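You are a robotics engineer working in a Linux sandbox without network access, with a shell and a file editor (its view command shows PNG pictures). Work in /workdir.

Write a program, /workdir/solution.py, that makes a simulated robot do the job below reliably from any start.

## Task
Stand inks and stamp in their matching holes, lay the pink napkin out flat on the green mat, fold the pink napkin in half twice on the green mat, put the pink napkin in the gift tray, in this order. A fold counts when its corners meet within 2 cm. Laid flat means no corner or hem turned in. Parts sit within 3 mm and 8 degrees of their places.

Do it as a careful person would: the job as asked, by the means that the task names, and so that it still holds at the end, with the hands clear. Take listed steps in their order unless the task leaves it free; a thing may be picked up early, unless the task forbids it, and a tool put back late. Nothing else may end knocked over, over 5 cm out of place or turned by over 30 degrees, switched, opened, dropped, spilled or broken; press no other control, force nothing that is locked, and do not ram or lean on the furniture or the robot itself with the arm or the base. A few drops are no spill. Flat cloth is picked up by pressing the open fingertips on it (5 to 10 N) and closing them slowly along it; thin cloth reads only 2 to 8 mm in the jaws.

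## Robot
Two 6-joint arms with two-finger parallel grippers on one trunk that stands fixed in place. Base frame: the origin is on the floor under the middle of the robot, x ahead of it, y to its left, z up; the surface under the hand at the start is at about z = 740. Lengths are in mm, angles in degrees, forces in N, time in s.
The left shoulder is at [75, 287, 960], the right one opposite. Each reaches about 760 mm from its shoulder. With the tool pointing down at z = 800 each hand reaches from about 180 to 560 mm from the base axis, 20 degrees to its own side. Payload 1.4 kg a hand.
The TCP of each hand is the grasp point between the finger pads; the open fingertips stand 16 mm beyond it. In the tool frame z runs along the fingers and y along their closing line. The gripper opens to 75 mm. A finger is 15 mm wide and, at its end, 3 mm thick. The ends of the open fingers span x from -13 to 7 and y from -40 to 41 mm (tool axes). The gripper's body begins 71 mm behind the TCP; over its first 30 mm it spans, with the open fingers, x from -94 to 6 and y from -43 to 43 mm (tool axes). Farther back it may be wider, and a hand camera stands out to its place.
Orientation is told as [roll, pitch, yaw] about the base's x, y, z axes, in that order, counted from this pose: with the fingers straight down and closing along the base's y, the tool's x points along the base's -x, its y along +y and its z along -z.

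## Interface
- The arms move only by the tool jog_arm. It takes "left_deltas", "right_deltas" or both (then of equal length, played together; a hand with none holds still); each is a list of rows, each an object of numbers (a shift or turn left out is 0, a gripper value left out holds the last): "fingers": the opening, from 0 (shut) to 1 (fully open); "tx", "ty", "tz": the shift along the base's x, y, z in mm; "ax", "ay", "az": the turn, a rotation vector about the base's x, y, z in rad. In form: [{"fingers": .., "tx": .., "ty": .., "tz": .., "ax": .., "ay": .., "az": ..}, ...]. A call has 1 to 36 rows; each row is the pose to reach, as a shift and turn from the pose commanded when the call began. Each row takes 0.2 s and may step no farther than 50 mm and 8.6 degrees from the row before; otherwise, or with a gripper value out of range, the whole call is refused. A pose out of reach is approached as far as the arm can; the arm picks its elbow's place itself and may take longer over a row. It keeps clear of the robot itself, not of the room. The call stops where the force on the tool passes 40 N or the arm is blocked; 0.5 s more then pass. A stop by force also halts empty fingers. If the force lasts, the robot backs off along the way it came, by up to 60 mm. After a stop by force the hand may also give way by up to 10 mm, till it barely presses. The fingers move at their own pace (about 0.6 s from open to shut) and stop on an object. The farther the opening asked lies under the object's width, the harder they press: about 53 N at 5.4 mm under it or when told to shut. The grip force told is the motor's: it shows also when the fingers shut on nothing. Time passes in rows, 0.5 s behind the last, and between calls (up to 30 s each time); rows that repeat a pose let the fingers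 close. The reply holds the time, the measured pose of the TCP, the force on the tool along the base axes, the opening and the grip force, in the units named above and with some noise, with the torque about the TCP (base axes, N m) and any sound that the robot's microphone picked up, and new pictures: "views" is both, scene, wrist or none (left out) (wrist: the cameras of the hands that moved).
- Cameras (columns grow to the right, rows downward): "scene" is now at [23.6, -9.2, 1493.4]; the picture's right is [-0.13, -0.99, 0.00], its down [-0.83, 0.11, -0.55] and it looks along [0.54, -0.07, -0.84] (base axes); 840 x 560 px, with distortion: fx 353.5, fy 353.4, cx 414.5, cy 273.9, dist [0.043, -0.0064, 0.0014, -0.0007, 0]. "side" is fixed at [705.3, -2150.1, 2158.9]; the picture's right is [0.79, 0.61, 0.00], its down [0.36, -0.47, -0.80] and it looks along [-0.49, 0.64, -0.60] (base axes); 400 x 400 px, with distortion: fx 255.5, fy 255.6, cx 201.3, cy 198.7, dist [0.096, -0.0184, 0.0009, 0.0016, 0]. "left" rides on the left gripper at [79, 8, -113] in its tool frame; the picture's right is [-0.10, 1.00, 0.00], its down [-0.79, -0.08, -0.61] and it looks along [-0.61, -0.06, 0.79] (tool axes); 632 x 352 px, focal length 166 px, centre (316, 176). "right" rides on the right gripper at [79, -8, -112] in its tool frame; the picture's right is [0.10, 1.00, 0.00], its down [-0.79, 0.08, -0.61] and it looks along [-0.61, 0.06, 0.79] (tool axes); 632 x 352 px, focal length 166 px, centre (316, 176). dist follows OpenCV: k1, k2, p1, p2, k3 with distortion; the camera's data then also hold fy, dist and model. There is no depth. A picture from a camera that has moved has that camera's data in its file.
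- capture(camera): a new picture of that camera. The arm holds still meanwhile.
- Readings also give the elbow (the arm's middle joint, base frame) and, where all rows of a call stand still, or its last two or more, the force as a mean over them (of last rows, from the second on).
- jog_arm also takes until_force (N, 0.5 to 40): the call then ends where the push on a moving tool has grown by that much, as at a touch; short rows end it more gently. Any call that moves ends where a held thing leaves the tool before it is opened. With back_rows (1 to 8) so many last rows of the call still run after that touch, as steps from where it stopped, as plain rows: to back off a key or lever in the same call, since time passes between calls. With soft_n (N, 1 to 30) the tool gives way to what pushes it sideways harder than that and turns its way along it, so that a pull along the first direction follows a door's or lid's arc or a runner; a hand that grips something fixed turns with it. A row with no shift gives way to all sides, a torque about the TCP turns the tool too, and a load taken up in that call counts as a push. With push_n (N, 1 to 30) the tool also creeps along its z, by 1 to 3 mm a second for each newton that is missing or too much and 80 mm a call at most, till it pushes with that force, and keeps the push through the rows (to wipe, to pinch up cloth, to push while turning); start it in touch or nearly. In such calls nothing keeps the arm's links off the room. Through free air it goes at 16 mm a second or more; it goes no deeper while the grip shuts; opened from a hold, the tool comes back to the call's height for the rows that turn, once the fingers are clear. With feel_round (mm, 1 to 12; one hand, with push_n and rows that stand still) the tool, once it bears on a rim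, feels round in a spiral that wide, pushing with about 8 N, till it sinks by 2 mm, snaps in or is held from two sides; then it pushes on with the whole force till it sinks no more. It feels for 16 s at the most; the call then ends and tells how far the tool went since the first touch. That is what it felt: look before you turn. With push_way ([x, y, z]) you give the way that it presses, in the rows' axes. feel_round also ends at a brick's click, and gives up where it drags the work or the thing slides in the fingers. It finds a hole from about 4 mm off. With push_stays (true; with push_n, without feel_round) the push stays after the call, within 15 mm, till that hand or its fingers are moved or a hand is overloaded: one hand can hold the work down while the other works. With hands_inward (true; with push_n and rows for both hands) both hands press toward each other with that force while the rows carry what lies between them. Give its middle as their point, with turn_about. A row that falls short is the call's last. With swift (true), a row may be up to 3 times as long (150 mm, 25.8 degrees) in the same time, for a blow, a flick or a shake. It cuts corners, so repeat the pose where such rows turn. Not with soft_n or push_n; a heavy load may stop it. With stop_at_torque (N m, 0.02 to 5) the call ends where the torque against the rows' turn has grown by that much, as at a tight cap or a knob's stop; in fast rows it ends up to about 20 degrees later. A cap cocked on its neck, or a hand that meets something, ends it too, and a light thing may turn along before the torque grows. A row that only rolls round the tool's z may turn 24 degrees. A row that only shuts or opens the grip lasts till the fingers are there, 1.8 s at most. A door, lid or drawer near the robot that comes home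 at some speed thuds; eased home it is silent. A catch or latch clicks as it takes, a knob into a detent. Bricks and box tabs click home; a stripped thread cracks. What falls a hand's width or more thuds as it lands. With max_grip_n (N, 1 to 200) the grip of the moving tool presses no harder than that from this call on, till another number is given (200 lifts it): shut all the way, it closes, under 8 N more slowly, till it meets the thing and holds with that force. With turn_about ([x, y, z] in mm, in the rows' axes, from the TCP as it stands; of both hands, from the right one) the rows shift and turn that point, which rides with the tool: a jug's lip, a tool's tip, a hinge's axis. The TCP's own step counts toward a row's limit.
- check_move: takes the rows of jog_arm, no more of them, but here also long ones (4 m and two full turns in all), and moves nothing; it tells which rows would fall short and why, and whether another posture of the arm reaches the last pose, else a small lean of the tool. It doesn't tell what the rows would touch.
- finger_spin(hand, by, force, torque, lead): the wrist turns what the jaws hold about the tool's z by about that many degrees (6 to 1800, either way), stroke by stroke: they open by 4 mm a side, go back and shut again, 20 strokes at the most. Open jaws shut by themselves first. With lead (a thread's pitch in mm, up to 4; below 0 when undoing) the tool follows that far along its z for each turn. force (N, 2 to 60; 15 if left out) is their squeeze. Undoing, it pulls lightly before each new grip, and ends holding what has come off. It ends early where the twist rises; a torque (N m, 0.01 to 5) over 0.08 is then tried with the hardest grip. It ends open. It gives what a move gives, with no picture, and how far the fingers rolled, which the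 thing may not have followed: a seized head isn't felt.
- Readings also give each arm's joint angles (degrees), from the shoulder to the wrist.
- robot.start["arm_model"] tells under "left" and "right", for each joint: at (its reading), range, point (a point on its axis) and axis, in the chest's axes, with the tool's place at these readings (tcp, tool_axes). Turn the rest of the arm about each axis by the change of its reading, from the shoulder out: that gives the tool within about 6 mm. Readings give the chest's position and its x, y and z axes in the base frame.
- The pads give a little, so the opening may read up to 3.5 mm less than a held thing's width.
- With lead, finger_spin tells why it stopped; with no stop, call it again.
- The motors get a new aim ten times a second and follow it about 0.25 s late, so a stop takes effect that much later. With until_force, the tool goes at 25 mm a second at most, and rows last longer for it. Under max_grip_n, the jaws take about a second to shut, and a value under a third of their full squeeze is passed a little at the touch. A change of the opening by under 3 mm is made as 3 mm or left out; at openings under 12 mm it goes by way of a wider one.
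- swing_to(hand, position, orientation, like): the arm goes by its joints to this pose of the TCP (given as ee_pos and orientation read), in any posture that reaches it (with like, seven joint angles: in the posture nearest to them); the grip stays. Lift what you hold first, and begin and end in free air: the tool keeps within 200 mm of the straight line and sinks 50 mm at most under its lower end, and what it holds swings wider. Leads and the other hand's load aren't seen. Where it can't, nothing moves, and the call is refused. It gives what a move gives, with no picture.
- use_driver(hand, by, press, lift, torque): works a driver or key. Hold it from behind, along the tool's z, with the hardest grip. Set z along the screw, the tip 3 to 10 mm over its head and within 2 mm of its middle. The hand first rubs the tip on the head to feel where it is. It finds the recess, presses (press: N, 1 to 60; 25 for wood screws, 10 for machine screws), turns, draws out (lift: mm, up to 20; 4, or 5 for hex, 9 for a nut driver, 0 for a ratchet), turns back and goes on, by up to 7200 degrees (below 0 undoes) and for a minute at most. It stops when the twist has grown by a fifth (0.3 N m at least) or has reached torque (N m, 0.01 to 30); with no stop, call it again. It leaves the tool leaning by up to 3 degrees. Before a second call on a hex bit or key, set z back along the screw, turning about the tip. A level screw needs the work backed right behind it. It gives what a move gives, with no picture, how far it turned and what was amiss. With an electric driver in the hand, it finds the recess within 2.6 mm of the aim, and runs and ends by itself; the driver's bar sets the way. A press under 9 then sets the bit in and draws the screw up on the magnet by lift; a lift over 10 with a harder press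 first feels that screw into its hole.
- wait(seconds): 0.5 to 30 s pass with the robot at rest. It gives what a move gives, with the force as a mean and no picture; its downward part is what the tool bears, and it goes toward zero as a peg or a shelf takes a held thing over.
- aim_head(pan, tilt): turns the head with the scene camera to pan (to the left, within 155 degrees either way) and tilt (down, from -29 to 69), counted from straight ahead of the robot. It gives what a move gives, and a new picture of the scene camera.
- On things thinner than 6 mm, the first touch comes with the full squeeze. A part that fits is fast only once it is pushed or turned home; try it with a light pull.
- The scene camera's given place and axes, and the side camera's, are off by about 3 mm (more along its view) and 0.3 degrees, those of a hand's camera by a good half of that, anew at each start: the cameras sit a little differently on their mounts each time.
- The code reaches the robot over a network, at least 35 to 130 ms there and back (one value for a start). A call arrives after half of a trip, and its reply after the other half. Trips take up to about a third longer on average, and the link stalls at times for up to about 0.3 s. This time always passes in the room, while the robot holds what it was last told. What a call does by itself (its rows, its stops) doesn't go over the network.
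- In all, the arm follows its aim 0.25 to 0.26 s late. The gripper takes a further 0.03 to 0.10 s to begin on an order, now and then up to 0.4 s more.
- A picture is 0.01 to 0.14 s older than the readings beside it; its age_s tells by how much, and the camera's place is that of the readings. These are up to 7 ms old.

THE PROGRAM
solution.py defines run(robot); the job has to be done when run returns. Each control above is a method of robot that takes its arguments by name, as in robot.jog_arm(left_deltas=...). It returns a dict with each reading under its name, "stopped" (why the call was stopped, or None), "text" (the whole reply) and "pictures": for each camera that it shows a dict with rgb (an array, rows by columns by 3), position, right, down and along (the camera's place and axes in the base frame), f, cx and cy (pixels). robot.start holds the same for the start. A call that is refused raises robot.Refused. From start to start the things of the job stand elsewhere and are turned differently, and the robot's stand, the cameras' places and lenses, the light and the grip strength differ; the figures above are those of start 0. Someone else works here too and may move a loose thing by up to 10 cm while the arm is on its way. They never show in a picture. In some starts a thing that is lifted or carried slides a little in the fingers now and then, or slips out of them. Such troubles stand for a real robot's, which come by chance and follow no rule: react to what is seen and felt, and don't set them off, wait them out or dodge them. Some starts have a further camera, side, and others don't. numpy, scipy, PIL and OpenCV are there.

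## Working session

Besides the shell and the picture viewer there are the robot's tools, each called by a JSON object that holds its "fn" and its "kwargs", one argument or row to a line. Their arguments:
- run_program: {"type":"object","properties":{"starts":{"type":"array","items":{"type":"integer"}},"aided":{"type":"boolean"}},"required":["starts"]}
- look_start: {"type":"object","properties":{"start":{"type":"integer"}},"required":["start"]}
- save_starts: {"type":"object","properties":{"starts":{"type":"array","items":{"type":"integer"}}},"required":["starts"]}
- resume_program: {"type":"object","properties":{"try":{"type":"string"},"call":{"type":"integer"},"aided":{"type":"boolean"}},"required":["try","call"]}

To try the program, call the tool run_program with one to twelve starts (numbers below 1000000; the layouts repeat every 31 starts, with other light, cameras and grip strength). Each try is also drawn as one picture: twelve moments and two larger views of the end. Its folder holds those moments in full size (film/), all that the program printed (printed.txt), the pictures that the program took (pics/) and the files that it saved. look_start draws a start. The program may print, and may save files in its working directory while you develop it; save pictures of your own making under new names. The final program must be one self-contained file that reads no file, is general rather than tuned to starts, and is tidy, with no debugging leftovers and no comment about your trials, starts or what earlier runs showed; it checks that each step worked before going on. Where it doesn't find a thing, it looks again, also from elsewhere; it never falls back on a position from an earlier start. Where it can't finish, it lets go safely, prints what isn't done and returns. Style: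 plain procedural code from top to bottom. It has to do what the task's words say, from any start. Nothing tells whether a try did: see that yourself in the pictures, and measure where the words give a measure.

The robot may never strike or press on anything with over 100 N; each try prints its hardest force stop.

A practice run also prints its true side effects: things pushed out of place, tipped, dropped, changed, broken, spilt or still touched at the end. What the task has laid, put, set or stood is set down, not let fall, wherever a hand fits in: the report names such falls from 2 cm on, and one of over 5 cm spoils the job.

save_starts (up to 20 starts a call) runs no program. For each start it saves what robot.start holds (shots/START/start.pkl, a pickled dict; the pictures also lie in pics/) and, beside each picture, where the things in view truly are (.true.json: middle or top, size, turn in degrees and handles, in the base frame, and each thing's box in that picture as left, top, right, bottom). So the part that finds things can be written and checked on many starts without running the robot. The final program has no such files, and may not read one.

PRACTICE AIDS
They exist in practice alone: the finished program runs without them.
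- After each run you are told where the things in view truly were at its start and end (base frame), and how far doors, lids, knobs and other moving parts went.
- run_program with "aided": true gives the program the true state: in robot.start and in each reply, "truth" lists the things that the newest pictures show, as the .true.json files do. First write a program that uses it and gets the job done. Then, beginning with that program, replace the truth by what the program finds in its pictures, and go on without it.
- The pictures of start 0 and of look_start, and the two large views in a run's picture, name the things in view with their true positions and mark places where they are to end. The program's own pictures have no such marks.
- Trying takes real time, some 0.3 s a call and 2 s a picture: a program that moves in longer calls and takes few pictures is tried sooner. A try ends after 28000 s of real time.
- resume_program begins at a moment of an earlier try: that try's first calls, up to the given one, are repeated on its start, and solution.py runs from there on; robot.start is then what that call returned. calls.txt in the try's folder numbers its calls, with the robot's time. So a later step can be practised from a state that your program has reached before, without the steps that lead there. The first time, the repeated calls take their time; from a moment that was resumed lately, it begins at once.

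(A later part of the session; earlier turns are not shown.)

```bash
cd /workdir/runs; for d in 096_start110 096_start108 096_start109 095_start71 095_start76 096_start93 096_start106 096_start96; do echo "== $d"; grep -h "RESULT\|\] fold \|JUDGE" $d/printed.txt | sed 's/RESULT//; s/  */ /g' | cut -c1-125 | tail -24; done
```

```text
== 096_start110
[484 803s r1046] ironN [307 303 309 309 436 433] area 0.984 rough 7.7 depth [-4. -3. -3. -2.] z [2. 1. 1. 1.]
[495 823s r1067] pull [306 297 308 312 432 432] area 0.978 rough 6.9 depth [-3. -3. -2. -2.] z [2. 1. 1. 1.]
[507 845s r1089] ironF [306 297 311 311 432 434] area 0.978 rough 6.9 depth [-3. -2. -3. -2.] z [2. 1. 1. 1.]
[507 845s r1092] fold 12 [384.6 64.2 -0.7] [324.5 67.1 -43. ] {'left': [136.0, -90.0, 1.0], 'right': [-136.0, 90.0, 1.0]} (30
[531 899s r1175] JUDGE fold1 [ 16 2 316 312 310 318] rect [157 321] area 219 sides [320 155 308 152] [[134, 118, 135, 136], [
[531 899s r1175] fold 12 [361.3 20.5 44.6] [380. -27.9 0. ] {'left': [57.0, -90.0, 36.0], 'right': [-57.0, 90.0, 4.0]} (300, 
[553 953s r1264] JUDGE fold2 [ 11 4 283 285 289 279] rect [161 294] area 209 sides [292 149 287 155] [[-73, -75, 134, 130], [
[554 953s r1265] fold2 [285 11 283 4 289 279] area 0.454 rough inf depth [-3. 6. -2. 1.] z [4. 8. 1. 1.]
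[578 1001s r1342] hang [303 276 313 274 420 406] area 0.909 rough 38.2 depth [ 2. -1. -2. -2.] z [1. 4. 1. 1.]
[599 1047s r1428] spread [311 303 315 303 440 431] area 0.993 rough 7.7 depth [-3. -1. -3. -1.] z [1. 5. 1. 5.]
[611 1066s r1446] ironN [312 304 315 305 441 433] area 0.995 rough 7.1 depth [-2. -1. -3. -2.] z [1. 5. 1. 3.]
[623 1087s r1466] pull [306 302 312 312 434 437] area 0.995 rough 10.5 depth [-3. -1. -3. -2.] z [1. 5. 1. 3.]
[635 1109s r1488] ironF [306 301 313 312 434 438] area 0.994 rough 11.0 depth [-3. -2. -3. -2.] z [1. 4. 1. 3.]
[659 1151s r1529] combN [299 299 315 312 436 429] area 0.981 rough 10.4 depth [-3. -1. -4. -2.] z [1. 5. 1. 2.]
[682 1192s r1565] combF [306 311 312 314 441 438] area 1.004 rough 6.3 depth [-3. -2. -2. -2.] z [1. 4. 1. 3.]
[693 1211s r1581] pull [306 311 312 314 441 438] area 1.005 rough 6.5 depth [-2. -2. -2. -2.] z [1. 4. 1. 3.]
[705 1230s r1595] pull [307 311 311 313 441 437] area 1.004 rough 5.9 depth [-2. -1. -3. -1.] z [1. 4. 1. 3.]
[732 1284s r1669] spread [308 310 314 309 445 432] area 1.000 rough 6.0 depth [-3. -0. -3. -2.] z [1. 4. 1. 4.]
[744 1304s r1687] ironN [308 311 314 309 445 434] area 1.002 rough 5.8 depth [-2. -0. -3. -3.] z [1. 4. 1. 4.]
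[755 1323s r1708] pull [308 306 312 314 441 435] area 1.002 rough 4.3 depth [-2. -2. -3. -2.] z [1. 4. 1. 4.]
[767 1345s r1729] ironF [307 308 316 313 442 437] area 1.006 rough 3.6 depth [-3. -2. -3. -2.] z [1. 5. 1. 4.]
[767 1345s r1734] fold 12 [395.6 62.2 -1.6] [324.5 67.1 -43. ] {'left': [138.0, -90.0, 1.0], 'right': [-138.0, 90.0, 1.0]} (3
[794 1409s r1818] JUDGE fold1 [ 34 11 314 314 302 325] rect [172 326] area 226 sides [326 154 318 163] [[158, 125, 138, 137],
[795 1409s r1819] fold1 [314 34 313 11 302 325] area 0.531 rough inf depth [-3. -1. 0. -3.] z [5. 7. 1. 1.]
== 096_start108
[324 474s r407] None [104 108 134 211 241 117] area 0.269 rough inf depth [ 7. 26. 7. -4.] z [ 1. -1. -1. 1.]
[354 531s r531] open [155 43 165 37 188 129] area 0.280 rough inf depth [-3. 17. 0. 13.] z [3. 3. 1. 2.]
[391 607s r701] open [193 164 224 168 75 355] area 0.498 rough inf depth [48. -3. 65. 28.] z [1. 1. 1. 4.]
[438 699s r869] open [296 235 106 267 293 322] area 0.833 rough 54.7 depth [-4. 48. 69. 8.] z [2. 1. 1. 8.]
[467 756s r967] spread [299 196 250 200 359 315] area 0.830 rough 53.0 depth [-3. 41. 17. 7.] z [0. 2. 1. 7.]
[493 812s r1075] spread [287 303 270 171 341 376] area 0.814 rough 58.0 depth [-4. -1. 25. 5.] z [1. 1. 1. 6.]
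[523 868s r1178] spread [292 309 249 212 349 393] area 0.868 rough 41.0 depth [-3. -1. 42. 9.] z [1. 5. 2. 8.]
[535 891s r1206] ironF [298 298 252 211 350 391] area 0.868 rough 41.1 depth [-2. -2. 41. 7.] z [1. 1. 3. 6.]
[547 914s r1232] pull [301 303 270 211 353 406] area 0.891 rough 33.9 depth [-3. -2. 38. 8.] z [1. 1. 2. 6.]
[558 932s r1253] ironN [303 309 268 209 355 406] area 0.899 rough 33.2 depth [-3. -2. 39. 7.] z [1. 4. 2. 6.]
[582 978s r1303] combF [303 309 269 211 354 408] area 0.903 rough 33.9 depth [-3. -1. 37. 7.] z [1. 5. 2. 7.]
[605 1020s r1348] combN [299 306 270 212 354 407] area 0.897 rough 32.3 depth [-3. -1. 36. 7.] z [1. 5. 2. 6.]
[633 1082s r1482] spread [289 304 263 216 338 410] area 0.902 rough 35.6 depth [-4. -1. 43. 8.] z [1. 8. 4. 7.]
[645 1102s r1505] ironN [298 311 271 213 342 419] area 0.926 rough 39.0 depth [-3. -1. 45. 7.] z [1. 8. 3. 7.]
[657 1122s r1527] pull [299 311 273 216 348 419] area 0.930 rough 38.5 depth [-3. -1. 41. 7.] z [1. 6. 2. 7.]
[669 1145s r1554] ironF [294 305 274 220 347 417] area 0.916 rough 35.0 depth [-3. -1. 39. 8.] z [1. 6. 2. 7.]
[693 1188s r1598] combN [297 307 273 220 347 420] area 0.925 rough 32.3 depth [-3. -1. 40. 8.] z [1. 6. 2. 7.]
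[717 1232s r1644] combF [301 313 277 217 351 423] area 0.938 rough 36.3 depth [-4. -2. 37. 8.] z [1. 6. 1. 7.]
[746 1295s r1762] spread [298 312 274 220 358 414] area 0.900 rough 32.0 depth [-3. -3. 33. 9.] z [1. 6. 3. 7.]
[758 1318s r1785] ironF [302 310 271 221 359 413] area 0.895 rough 32.6 depth [-3. -3. 31. 7.] z [1. 1. 3. 9.]
[770 1341s r1811] pull [300 308 275 219 361 411] area 0.895 rough 32.7 depth [-3. -2. 31. 7.] z [1. 1. 1. 9.]
[782 1360s r1834] ironN [302 312 275 217 360 415] area 0.905 rough 31.0 depth [-3. -3. 31. 7.] z [1. 1. 1. 9.]
[805 1404s r1881] combF [303 313 277 219 363 415] area 0.908 rough 30.8 depth [-3. -3. 29. 7.] z [2. 2. 1. 9.]
== 096_start109
[475 763s r947] ironF [262 309 301 288 428 390] area 0.949 rough 29.6 depth [-4. -2. -3. 3.] z [4. 1. 1. 1.]
[487 786s r972] pull [263 307 310 287 433 389] area 0.958 rough 29.5 depth [-5. -2. -4. 2.] z [4. 1. 1. 1.]
[499 806s r991] ironN [265 310 309 287 436 389] area 0.960 rough 29.8 depth [-5. -2. -4. 2.] z [3. 1. 1. 1.]
[523 851s r1035] combN [266 312 310 290 439 391] area 0.966 rough 27.8 depth [-5. -2. -4. 0.] z [4. 1. 1. 1.]
[559 918s r1161] spread [272 311 298 285 433 389] area 0.965 rough 21.2 depth [-4. -2. -3. 15.] z [ 1. 0. 1. 21.]
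[571 942s r1189] ironF [271 308 303 286 434 389] area 0.967 rough 24.3 depth [-4. -3. -3. 6.] z [ 1. 2. 1. 23.]
[582 965s r1214] pull [267 306 302 286 437 381] area 0.944 rough 20.2 depth [-4. -3. -3. 4.] z [ 1. 1. 1. 23.]
[594 985s r1234] ironN [275 313 304 284 439 389] area 0.965 rough 19.2 depth [-4. -3. -4. 3.] z [ 1. 3. 1. 23.]
[608 1030s r1291] ear [270 311 308 289 438 393] area 0.973 rough 20.9 depth [-3. -3. -4. 3.] z [-1. 2. 1. 23.]
[620 1051s r1313] pull [277 314 312 282 439 396] area 0.993 rough 19.3 depth [-4. -3. -3. 17.] z [ 1. 4. 1. 22.]
[632 1075s r1343] ear [274 313 312 288 438 398] area 0.993 rough 20.0 depth [-4. -4. -4. 18.] z [ 1. 3. 1. 20.]
[644 1099s r1377] ear [275 311 312 290 438 401] area 0.990 rough 23.0 depth [-2. -3. -3. 8.] z [-1. 3. 1. 21.]
[656 1120s r1405] pull [276 311 313 283 439 395] area 0.988 rough 18.8 depth [-3. -4. -4. 18.] z [ 1. 4. 1. 20.]
[677 1161s r1443] combN [278 312 313 283 438 398] area 0.998 rough 19.2 depth [-3. -2. -3. 17.] z [ 0. 3. 1. 20.]
[689 1183s r1469] ear [270 302 304 281 412 405] area 0.926 rough 23.2 depth [-4. -3. -3. 21.] z [1. 4. 1. 6.]
[708 1226s r1538] flip [179 309 200 284 367 335] area 0.822 rough 55.7 depth [ 2. 4. -4. 18.] z [5. 2. 4. 1.]
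[727 1269s r1600] spread [245 309 309 281 434 369] area 0.872 rough 45.5 depth [-4. -3. -1. 9.] z [0. 4. 1. 9.]
[746 1315s r1669] spread [278 311 303 285 436 395] area 0.974 rough 18.0 depth [-6. -4. -3. 17.] z [1. 3. 1. 1.]
[758 1340s r1694] ironF [280 312 312 284 438 400] area 0.988 rough 17.5 depth [-6. -3. -3. 18.] z [1. 4. 1. 1.]
[770 1364s r1719] pull [281 312 311 283 438 399] area 0.989 rough 17.3 depth [-6. -2. -3. 17.] z [1. 4. 1. 1.]
[782 1385s r1738] ironN [274 305 312 287 440 390] area 0.989 rough 20.4 depth [-6. -1. -2. 20.] z [1. 4. 1. 1.]
[794 1405s r1758] pull [277 307 313 284 439 393] area 0.999 rough 20.1 depth [-6. -3. -2. 23.] z [1. 4. 1. 1.]
[818 1450s r1806] combN [275 305 313 284 436 394] area 0.990 rough 19.6 depth [-7. -1. -3. 22.] z [1. 4. 1. 1.]
[849 1509s r1893] flip [262 311 221 288 380 388] area 0.878 rough 38.0 depth [-5. -3. 1. 21.] z [2. 1. 2. 3.]
== 095_start71
[527 882s r1243] spread [264 300 312 293 429 394] area 0.948 rough 16.2 depth [-2. -2. -3. 13.] z [1. 6. 1. 1.]
[539 903s r1273] ironN [282 307 308 289 436 401] area 0.973 rough 8.6 depth [-2. -3. -2. 15.] z [1. 6. 1. 2.]
[551 924s r1303] pull [283 306 307 288 435 401] area 0.961 rough 12.1 depth [-2. -2. -3. 15.] z [1. 6. 1. 1.]
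[563 947s r1336] ironF [283 305 312 287 437 401] area 0.964 rough 13.8 depth [-2. -2. -3. 15.] z [1. 6. 1. 1.]
[577 969s r1361] stretch [282 305 312 287 437 400] area 0.964 rough 13.1 depth [-2. -2. -3. 16.] z [1. 7. 1. 1.]
[591 991s r1385] stretch [282 305 312 287 437 400] area 0.964 rough 13.1 depth [-2. -2. -3. 16.] z [1. 6. 1. 1.]
[614 1034s r1430] combN [289 310 310 298 437 416] area 0.998 rough 9.8 depth [-2. -2. -2. 9.] z [1. 6. 1. 1.]
[638 1079s r1485] combF [292 312 306 291 441 407] area 1.000 rough 9.9 depth [-2. -1. -3. 13.] z [1. 7. 1. 1.]
[660 1132s r1575] spread [281 301 309 289 436 397] area 0.935 rough 20.4 depth [-2. -3. -3. 13.] z [1. 5. 1. 1.]
[671 1151s r1596] ironN [277 308 304 284 435 393] area 0.952 rough 14.8 depth [-2. -2. -3. 20.] z [1. 5. 1. 4.]
[682 1171s r1619] pull [277 308 303 283 432 395] area 0.947 rough 18.0 depth [-2. -2. -3. 19.] z [1. 5. 1. 3.]
[694 1194s r1642] ironF [277 306 308 281 433 394] area 0.947 rough 17.3 depth [-2. -3. -2. 19.] z [1. 5. 1. 3.]
[718 1238s r1690] combN [278 310 312 287 435 403] area 0.985 rough 9.7 depth [-2. -4. -1. 15.] z [1. 4. 1. 1.]
[741 1282s r1736] combF [281 313 305 289 438 400] area 0.984 rough 8.8 depth [-2. -3. -2. 17.] z [1. 5. 1. 3.]
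[747 1294s r1744] stretch [281 313 305 289 438 400] area 0.984 rough 9.4 depth [-2. -3. -2. 17.] z [1. 5. 1. 3.]
[757 1314s r1762] stretch [281 311 307 289 438 401] area 0.982 rough 8.8 depth [-2. -3. -2. 17.] z [1. 5. 1. 3.]
[778 1364s r1838] flip [277 209 300 195 373 329] area 0.822 rough 55.4 depth [ 1. 8. 5. 21.] z [13. 8. 4. 10.]
[813 1434s r1951] spread [279 304 311 271 436 385] area 0.940 rough 18.8 depth [ 1. -3. -4. 18.] z [11. 1. 5. 13.]
[824 1453s r1967] ironN [279 306 311 274 438 386] area 0.944 rough 17.4 depth [ 1. -2. -3. 18.] z [12. 1. 2. 13.]
[835 1473s r1986] pull [273 307 316 282 441 388] area 0.971 rough 14.4 depth [ 1. -3. -2. 17.] z [12. 1. 4. 15.]
[847 1496s r2007] ironF [282 306 315 287 441 397] area 0.977 rough 10.7 depth [-1. -3. -3. 20.] z [10. 1. 4. 13.]
[857 1515s r2023] stretch [282 308 315 286 441 398] area 0.981 rough 10.7 depth [-1. -3. -3. 20.] z [10. 1. 4. 13.]
[869 1536s r2040] stretch [282 310 315 286 441 399] area 0.984 rough 9.9 depth [-1. -3. -2. 20.] z [10. 1. 4. 13.]
[893 1581s r2079] combF [277 311 315 288 443 397] area 0.988 rough 11.8 depth [ 1. -2. -2. 20.] z [12. 1. 3. 14.]
== 095_start76
[505 832s r1132] pull [250 303 260 259 389 368] area 0.933 rough 22.1 depth [-2. -3. 14. 27.] z [6. 1. 2. 1.]
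[517 852s r1156] ironN [257 304 260 261 391 373] area 0.953 rough 24.3 depth [-2. -3. 14. 29.] z [4. 1. 3. 3.]
[537 890s r1208] combN [257 311 313 282 441 376] area 0.989 rough 22.6 depth [-2. -3. -5. 28.] z [5. 1. 1. 1.]
[561 934s r1266] combF [274 313 309 283 444 385] area 1.004 rough 20.2 depth [-1. -4. -5. 25.] z [4. 1. 1. 1.]
[582 984s r1360] spread [269 295 270 270 418 361] area 0.970 rough 21.4 depth [-1. 9. 7. 24.] z [6. 1. 1. 1.]
[594 1004s r1383] ironN [270 296 270 269 419 360] area 0.972 rough 21.1 depth [-2. 9. 7. 26.] z [5. 1. 1. 1.]
[606 1024s r1408] pull [275 297 291 278 441 362] area 0.991 rough 20.9 depth [-1. 9. -3. 25.] z [5. 1. 1. 1.]
[618 1046s r1433] ironF [275 297 296 277 441 364] area 0.995 rough 20.8 depth [-2. 9. -3. 25.] z [5. 1. 1. 1.]
[642 1088s r1488] combN [268 299 299 283 442 367] area 1.002 rough 21.2 depth [-2. 8. -4. 26.] z [5. 1. 1. 1.]
[666 1131s r1539] combF [276 312 305 282 442 386] area 1.009 rough 20.9 depth [-2. -0. -2. 25.] z [5. 1. 1. 1.]
[688 1180s r1627] flip [271 234 312 212 397 331] area 0.863 rough 42.8 depth [-2. 6. -1. 27.] z [1. 2. 1. 4.]
[700 1203s r1654] ironF [285 233 312 215 398 346] area 0.866 rough 41.7 depth [-3. 6. -1. 21.] z [1. 2. 1. 5.]
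[712 1225s r1682] pull [286 233 306 214 393 347] area 0.867 rough 41.5 depth [-3. 6. -1. 19.] z [1. 2. 1. 4.]
[723 1244s r1705] ironN [286 234 309 217 396 348] area 0.869 rough 40.8 depth [-3. 5. -2. 19.] z [1. 2. 1. 4.]
[747 1286s r1752] combF [285 236 310 216 394 351] area 0.876 rough 38.7 depth [-3. 5. -0. 19.] z [1. 2. 1. 3.]
[774 1332s r1798] combN [286 233 305 213 389 350] area 0.867 rough 41.5 depth [-3. 5. 0. 19.] z [1. 2. 1. 3.]
[792 1374s r1869] spread [285 232 305 215 389 350] area 0.878 rough 38.2 depth [-2. 4. 7. 19.] z [1. 2. 2. 3.]
[804 1396s r1891] ironF [284 231 305 216 388 349] area 0.876 rough 38.7 depth [-2. 4. 6. 19.] z [1. 2. 2. 4.]
[816 1418s r1915] pull [285 231 300 215 385 349] area 0.880 rough 37.5 depth [-2. 4. 9. 20.] z [1. 2. 2. 3.]
[827 1437s r1932] ironN [284 235 311 235 404 353] area 0.895 rough 32.9 depth [-2. 3. 2. 20.] z [2. 2. 2. 3.]
[851 1479s r1972] combF [283 236 311 234 404 351] area 0.894 rough 33.1 depth [-2. 5. 3. 19.] z [2. 2. 2. 3.]
[875 1521s r2009] combN [285 231 305 232 403 345] area 0.890 rough 34.6 depth [-2. 7. 3. 20.] z [1. 2. 2. 2.]
[893 1563s r2071] flip [264 255 265 271 366 380] area 0.864 rough 42.3 depth [-1. -3. 1. 15.] z [7. 1. 1. 1.]
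[905 1583s r2097] ironN [279 255 265 276 378 382] area 0.887 rough 35.3 depth [-1. -4. 1. 15.] z [4. 1. 1. 1.]
== 096_start93
[329 492s r424] None [ 69 98 172 207 256 91] area 0.252 rough inf depth [ 1. 0. -6. -12.] z [ 2. -1. -1. 14.]
[357 547s r567] open [127 90 88 212 172 173] area 0.330 rough inf depth [46. 19. -5. -4.] z [ 8. 19. 1. 2.]
[398 632s r756] open [260 268 56 231 254 286] area 0.739 rough inf depth [-3. 35. 79. 11.] z [1. 3. 1. 1.]
[426 696s r873] hang [305 203 213 219 318 344] area 0.815 rough 57.6 depth [-3. 22. 43. -0.] z [ 1. 1. 1. 12.]
[449 743s r951] spread [305 245 197 263 383 319] area 0.814 rough 57.9 depth [ -2. 21. -12. -0.] z [ 1. 1. 3. 12.]
[471 799s r1050] spread [308 296 310 304 438 423] area 0.989 rough 11.3 depth [-3. -3. 0. -3.] z [ 2. 2. 11. 10.]
[483 822s r1075] ironF [304 310 313 307 439 433] area 1.005 rough 6.0 depth [-3. -3. 0. -3.] z [ 2. 1. 9. 10.]
[495 846s r1101] pull [305 309 311 308 439 432] area 1.001 rough 5.8 depth [-3. -3. 0. -2.] z [ 2. 1. 10. 10.]
[507 884s r1151] ear [308 310 311 311 439 437] area 1.003 rough 5.8 depth [-3. -4. -0. -3.] z [ 2. 1. 10. 9.]
[519 902s r1170] ear [309 310 311 311 439 437] area 1.004 rough 5.5 depth [-3. -4. -0. -3.] z [ 2. 1. 10. 9.]
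[530 920s r1187] ear [309 309 310 311 439 437] area 1.005 rough 5.7 depth [-3. -3. 1. -3.] z [ 2. 1. 10. 9.]
[543 962s r1242] ear [309 310 312 312 440 438] area 1.006 rough 5.6 depth [-3. -4. 0. -4.] z [ 2. 1. 10. 9.]
[556 1004s r1291] ear [309 309 310 310 440 435] area 1.004 rough 6.0 depth [-4. -3. 1. -3.] z [2. 1. 9. 9.]
[568 1025s r1311] ironN [312 311 310 312 443 437] area 1.006 rough 5.3 depth [-3. -3. 1. -3.] z [1. 1. 9. 9.]
[568 1025s r1317] fold 37 [549. -29.4 0.6] [433.9 22.8 -43. ] {'left': [137.0, -90.0, 7.0], 'right': [-137.0, 90.0, 1.0]} (21
[591 1084s r1403] JUDGE fold1 [ 17 16 311 315 323 303] rect [162 324] area 220 sides [326 150 315 154] [[120, 133, 149, 148],
[591 1084s r1403] fold 39 [485. -23.4 51.2] [400. -52.2 0. ] {'left': [56.0, -90.0, 40.0], 'right': [-56.0, 82.0, 4.0]} (300,
[627 1156s r1564] JUDGE fold2 [35 5 27 53 57 23] rect [181 182] area 163 sides [180 172 151 152] [[149, 123, 124, 125], [-31,
[639 1179s r1596] JUDGE nudged40>39 [25 10 26 38 40 21] rect [172 172] area 160 sides [170 171 156 150] [[146, 124, 128, 126]
[650 1199s r1624] JUDGE nudged39>34 [23 6 22 30 28 20] rect [165 167] area 158 sides [165 163 157 151] [[145, 126, 134, 132],
[662 1236s r1697] nudged39>34 [42 30 20 2 41 20] area 0.268 rough inf depth [-2. 7. -1. 0.] z [ 5. 4. 1. 11.]
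== 096_start106
[335 473s r376] None [104 106 129 182 228 116] area 0.296 rough inf depth [ 8. 37. 26. -2.] z [ 2. -1. -1. -1.]
[384 566s r598] open [256 297 200 198 117 341] area 0.671 rough inf depth [-4. 8. 60. 35.] z [ 3. -1. 1. 10.]
[412 622s r702] hang [305 300 297 313 439 420] area 0.992 rough 8.0 depth [-3. 7. -2. -5.] z [2. 1. 3. 1.]
[424 644s r722] ironF [309 300 296 312 438 422] area 0.993 rough 8.1 depth [-3. 7. -3. -5.] z [2. 1. 3. 1.]
[436 667s r742] pull [314 305 309 315 440 438] area 1.007 rough 6.5 depth [-2. -1. -1. -6.] z [2. 1. 3. 1.]
[448 687s r761] ironN [315 310 312 315 442 443] area 1.009 rough 6.0 depth [-3. -2. -1. -5.] z [2. 1. 3. 1.]
[448 687s r766] fold 26 [496.1 8.9 -0.4] [398.1 60.2 -43. ] {'left': [137.0, -90.0, 1.0], 'right': [-137.0, 90.0, 1.0]} (240,
[475 755s r859] JUDGE fold1 [315 312 3 1 313 315] rect [159 318] area 222 sides [313 158 318 154] [[142, 134, 136, 141], [-16
[475 755s r860] fold 19 [440.5 14.8 48.1] [380. -39.8 0. ] {'left': [58.0, -90.0, 36.0], 'right': [-58.0, 90.0, 20.0]} (300, 
[508 819s r976] JUDGE fold2 [34 8 34 2 6 35] rect [164 180] area 162 sides [184 162 153 158] [[124, 151, 128, 123], [-76, -55
[522 844s r1009] JUDGE nudged35>24 [22 12 26 1 11 23] rect [166 172] area 163 sides [169 167 159 159] [[125, 145, 127, 125], 
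[533 863s r1031] JUDGE nudged24>22 [20 15 24 3 13 20] rect [168 172] area 163 sides [166 170 163 159] [[120, 139, 122, 121], 
[545 900s r1094] nudged24>22 [ 2 20 28 18 16 19] area 0.281 rough inf depth [ 5. 1. -3. 6.] z [3. 9. 1. 1.]
[599 1010s r1334] open [119 217 242 177 266 123] area 0.573 rough inf depth [34. -2. -7. 90.] z [1. 1. 9. 1.]
[627 1067s r1439] hang [290 253 234 263 394 337] area 0.845 rough 52.1 depth [-4. -2. 2. 17.] z [1. 1. 4. 1.]
[659 1129s r1555] spread [309 247 246 303 421 350] area 0.872 rough 40.3 depth [-4. 16. -3. -2.] z [1. 1. 1. 1.]
[681 1179s r1627] spread [311 277 294 305 432 406] area 0.966 rough 17.7 depth [-4. -3. -3. -3.] z [ 1. 11. 3. 1.]
[693 1200s r1647] ironN [311 294 300 311 436 423] area 0.989 rough 12.2 depth [-4. -2. -3. -3.] z [1. 1. 2. 1.]
[705 1220s r1666] pull [311 296 297 311 436 423] area 0.989 rough 12.8 depth [-3. -2. -2. -3.] z [1. 1. 4. 1.]
[717 1243s r1688] ironF [312 295 297 312 436 423] area 0.991 rough 11.9 depth [-3. -2. -1. -3.] z [1. 1. 4. 1.]
[741 1287s r1726] combN [312 297 303 313 441 425] area 1.000 rough 10.8 depth [-3. -2. -3. -3.] z [1. 1. 3. 1.]
[765 1332s r1766] combF [310 300 304 313 442 426] area 1.005 rough 12.0 depth [-4. -2. -2. -3.] z [1. 1. 3. 1.]
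[801 1398s r1871] flip [312 207 284 149 317 371] area 0.791 rough inf depth [-3. 10. 29. -2.] z [3. 4. 5. 1.]
== 096_start96
[327 472s r408] None [116 116 124 170 238 100] area 0.243 rough inf depth [ 2. 48. 7. -2.] z [ 2. 4. -1. -1.]
[354 530s r564] open [ 84 106 127 177 217 116] area 0.341 rough inf depth [55. 36. -3. 2.] z [15. 2. 1. 19.]
[404 625s r782] open [287 153 201 261 327 158] area 0.626 rough inf depth [-1. 52. 2. -3.] z [-1. 1. 29. 5.]
[443 699s r920] hang [280 311 308 305 422 430] area 0.962 rough 12.3 depth [-0. -3. -5. -2.] z [-1. 1. 1. 1.]
[455 722s r942] ironF [280 309 310 306 422 430] area 0.963 rough 11.7 depth [-0. -3. -4. -2.] z [-1. 1. 1. 1.]
[467 744s r964] pull [290 315 312 311 434 434] area 0.978 rough 9.8 depth [-2. -3. -4. -2.] z [1. 1. 1. 1.]
[479 764s r986] ironN [307 313 309 315 439 440] area 0.997 rough 6.5 depth [-2. -2. -6. -2.] z [7. 1. 1. 1.]
[492 802s r1035] ear [306 315 309 315 439 440] area 0.999 rough 7.6 depth [-2. -3. -5. -2.] z [6. 1. 1. 1.]
[506 840s r1082] ear [305 317 310 315 441 439] area 0.997 rough 7.9 depth [-2. -4. -5. -2.] z [5. 1. 1. 1.]
[530 883s r1130] combF [309 316 309 315 442 441] area 1.006 rough 4.3 depth [-3. -2. -5. -2.] z [11. 1. 1. 1.]
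[544 922s r1180] ear [312 317 310 315 444 441] area 1.008 rough 5.3 depth [-2. -3. -5. -2.] z [6. 1. 1. 1.]
[556 940s r1201] ear [312 318 310 315 445 441] area 1.008 rough 5.5 depth [-2. -3. -5. -2.] z [6. 1. 1. 1.]
[568 976s r1247] ear [311 317 310 315 444 441] area 1.007 rough 5.6 depth [-2. -3. -5. -3.] z [6. 1. 1. 1.]
[568 976s r1254] fold 22 [472.7 -22.7 1. ] [424.2 37.9 -43. ] {'left': [136.0, -90.0, 1.0], 'right': [-136.0, 90.0, 1.0]} (24
[594 1037s r1340] JUDGE fold1 [ 1 4 315 312 315 312] rect [160 320] area 222 sides [314 155 318 157] [[140, 138, 147, 145], [
[594 1037s r1340] fold 16 [469.2 -10.6 47.6] [380. -32.1 -10. ] {'left': [58.0, -90.0, 40.0], 'right': [-58.0, 90.0, 4.0]} (3
[624 1106s r1504] JUDGE fold2 [21 3 12 19 20 15] rect [169 174] area 164 sides [163 173 170 156] [[152, 134, 132, 134], [-74,
[641 1134s r1549] JUDGE nudged24>24 [22 1 22 15 16 21] rect [174 176] area 163 sides [151 179 174 158] [[147, 129, 132, 133],
[656 1160s r1587] JUDGE nudged24>24 [21 2 20 16 18 20] rect [174 176] area 163 sides [152 178 173 160] [[144, 125, 128, 130],
[657 1160s r1588] nudged24>24 [16 21 20 2 18 20] area 0.277 rough inf depth [-6. -4. 8. 7.] z [1. 1. 1. 1.]
[702 1247s r1767] open [ 69 260 292 237 226 327] area 0.798 rough inf depth [101. -1. -4. 50.] z [ 1. 13. 1. 1.]
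[730 1304s r1864] hang [271 298 290 262 410 381] area 0.967 rough 24.8 depth [-3. -3. 7. 27.] z [ 2. 13. 1. 1.]
[742 1328s r1883] ironF [273 297 290 264 411 382] area 0.967 rough 23.7 depth [-4. -3. 6. 27.] z [ 2. 13. 1. 1.]
```

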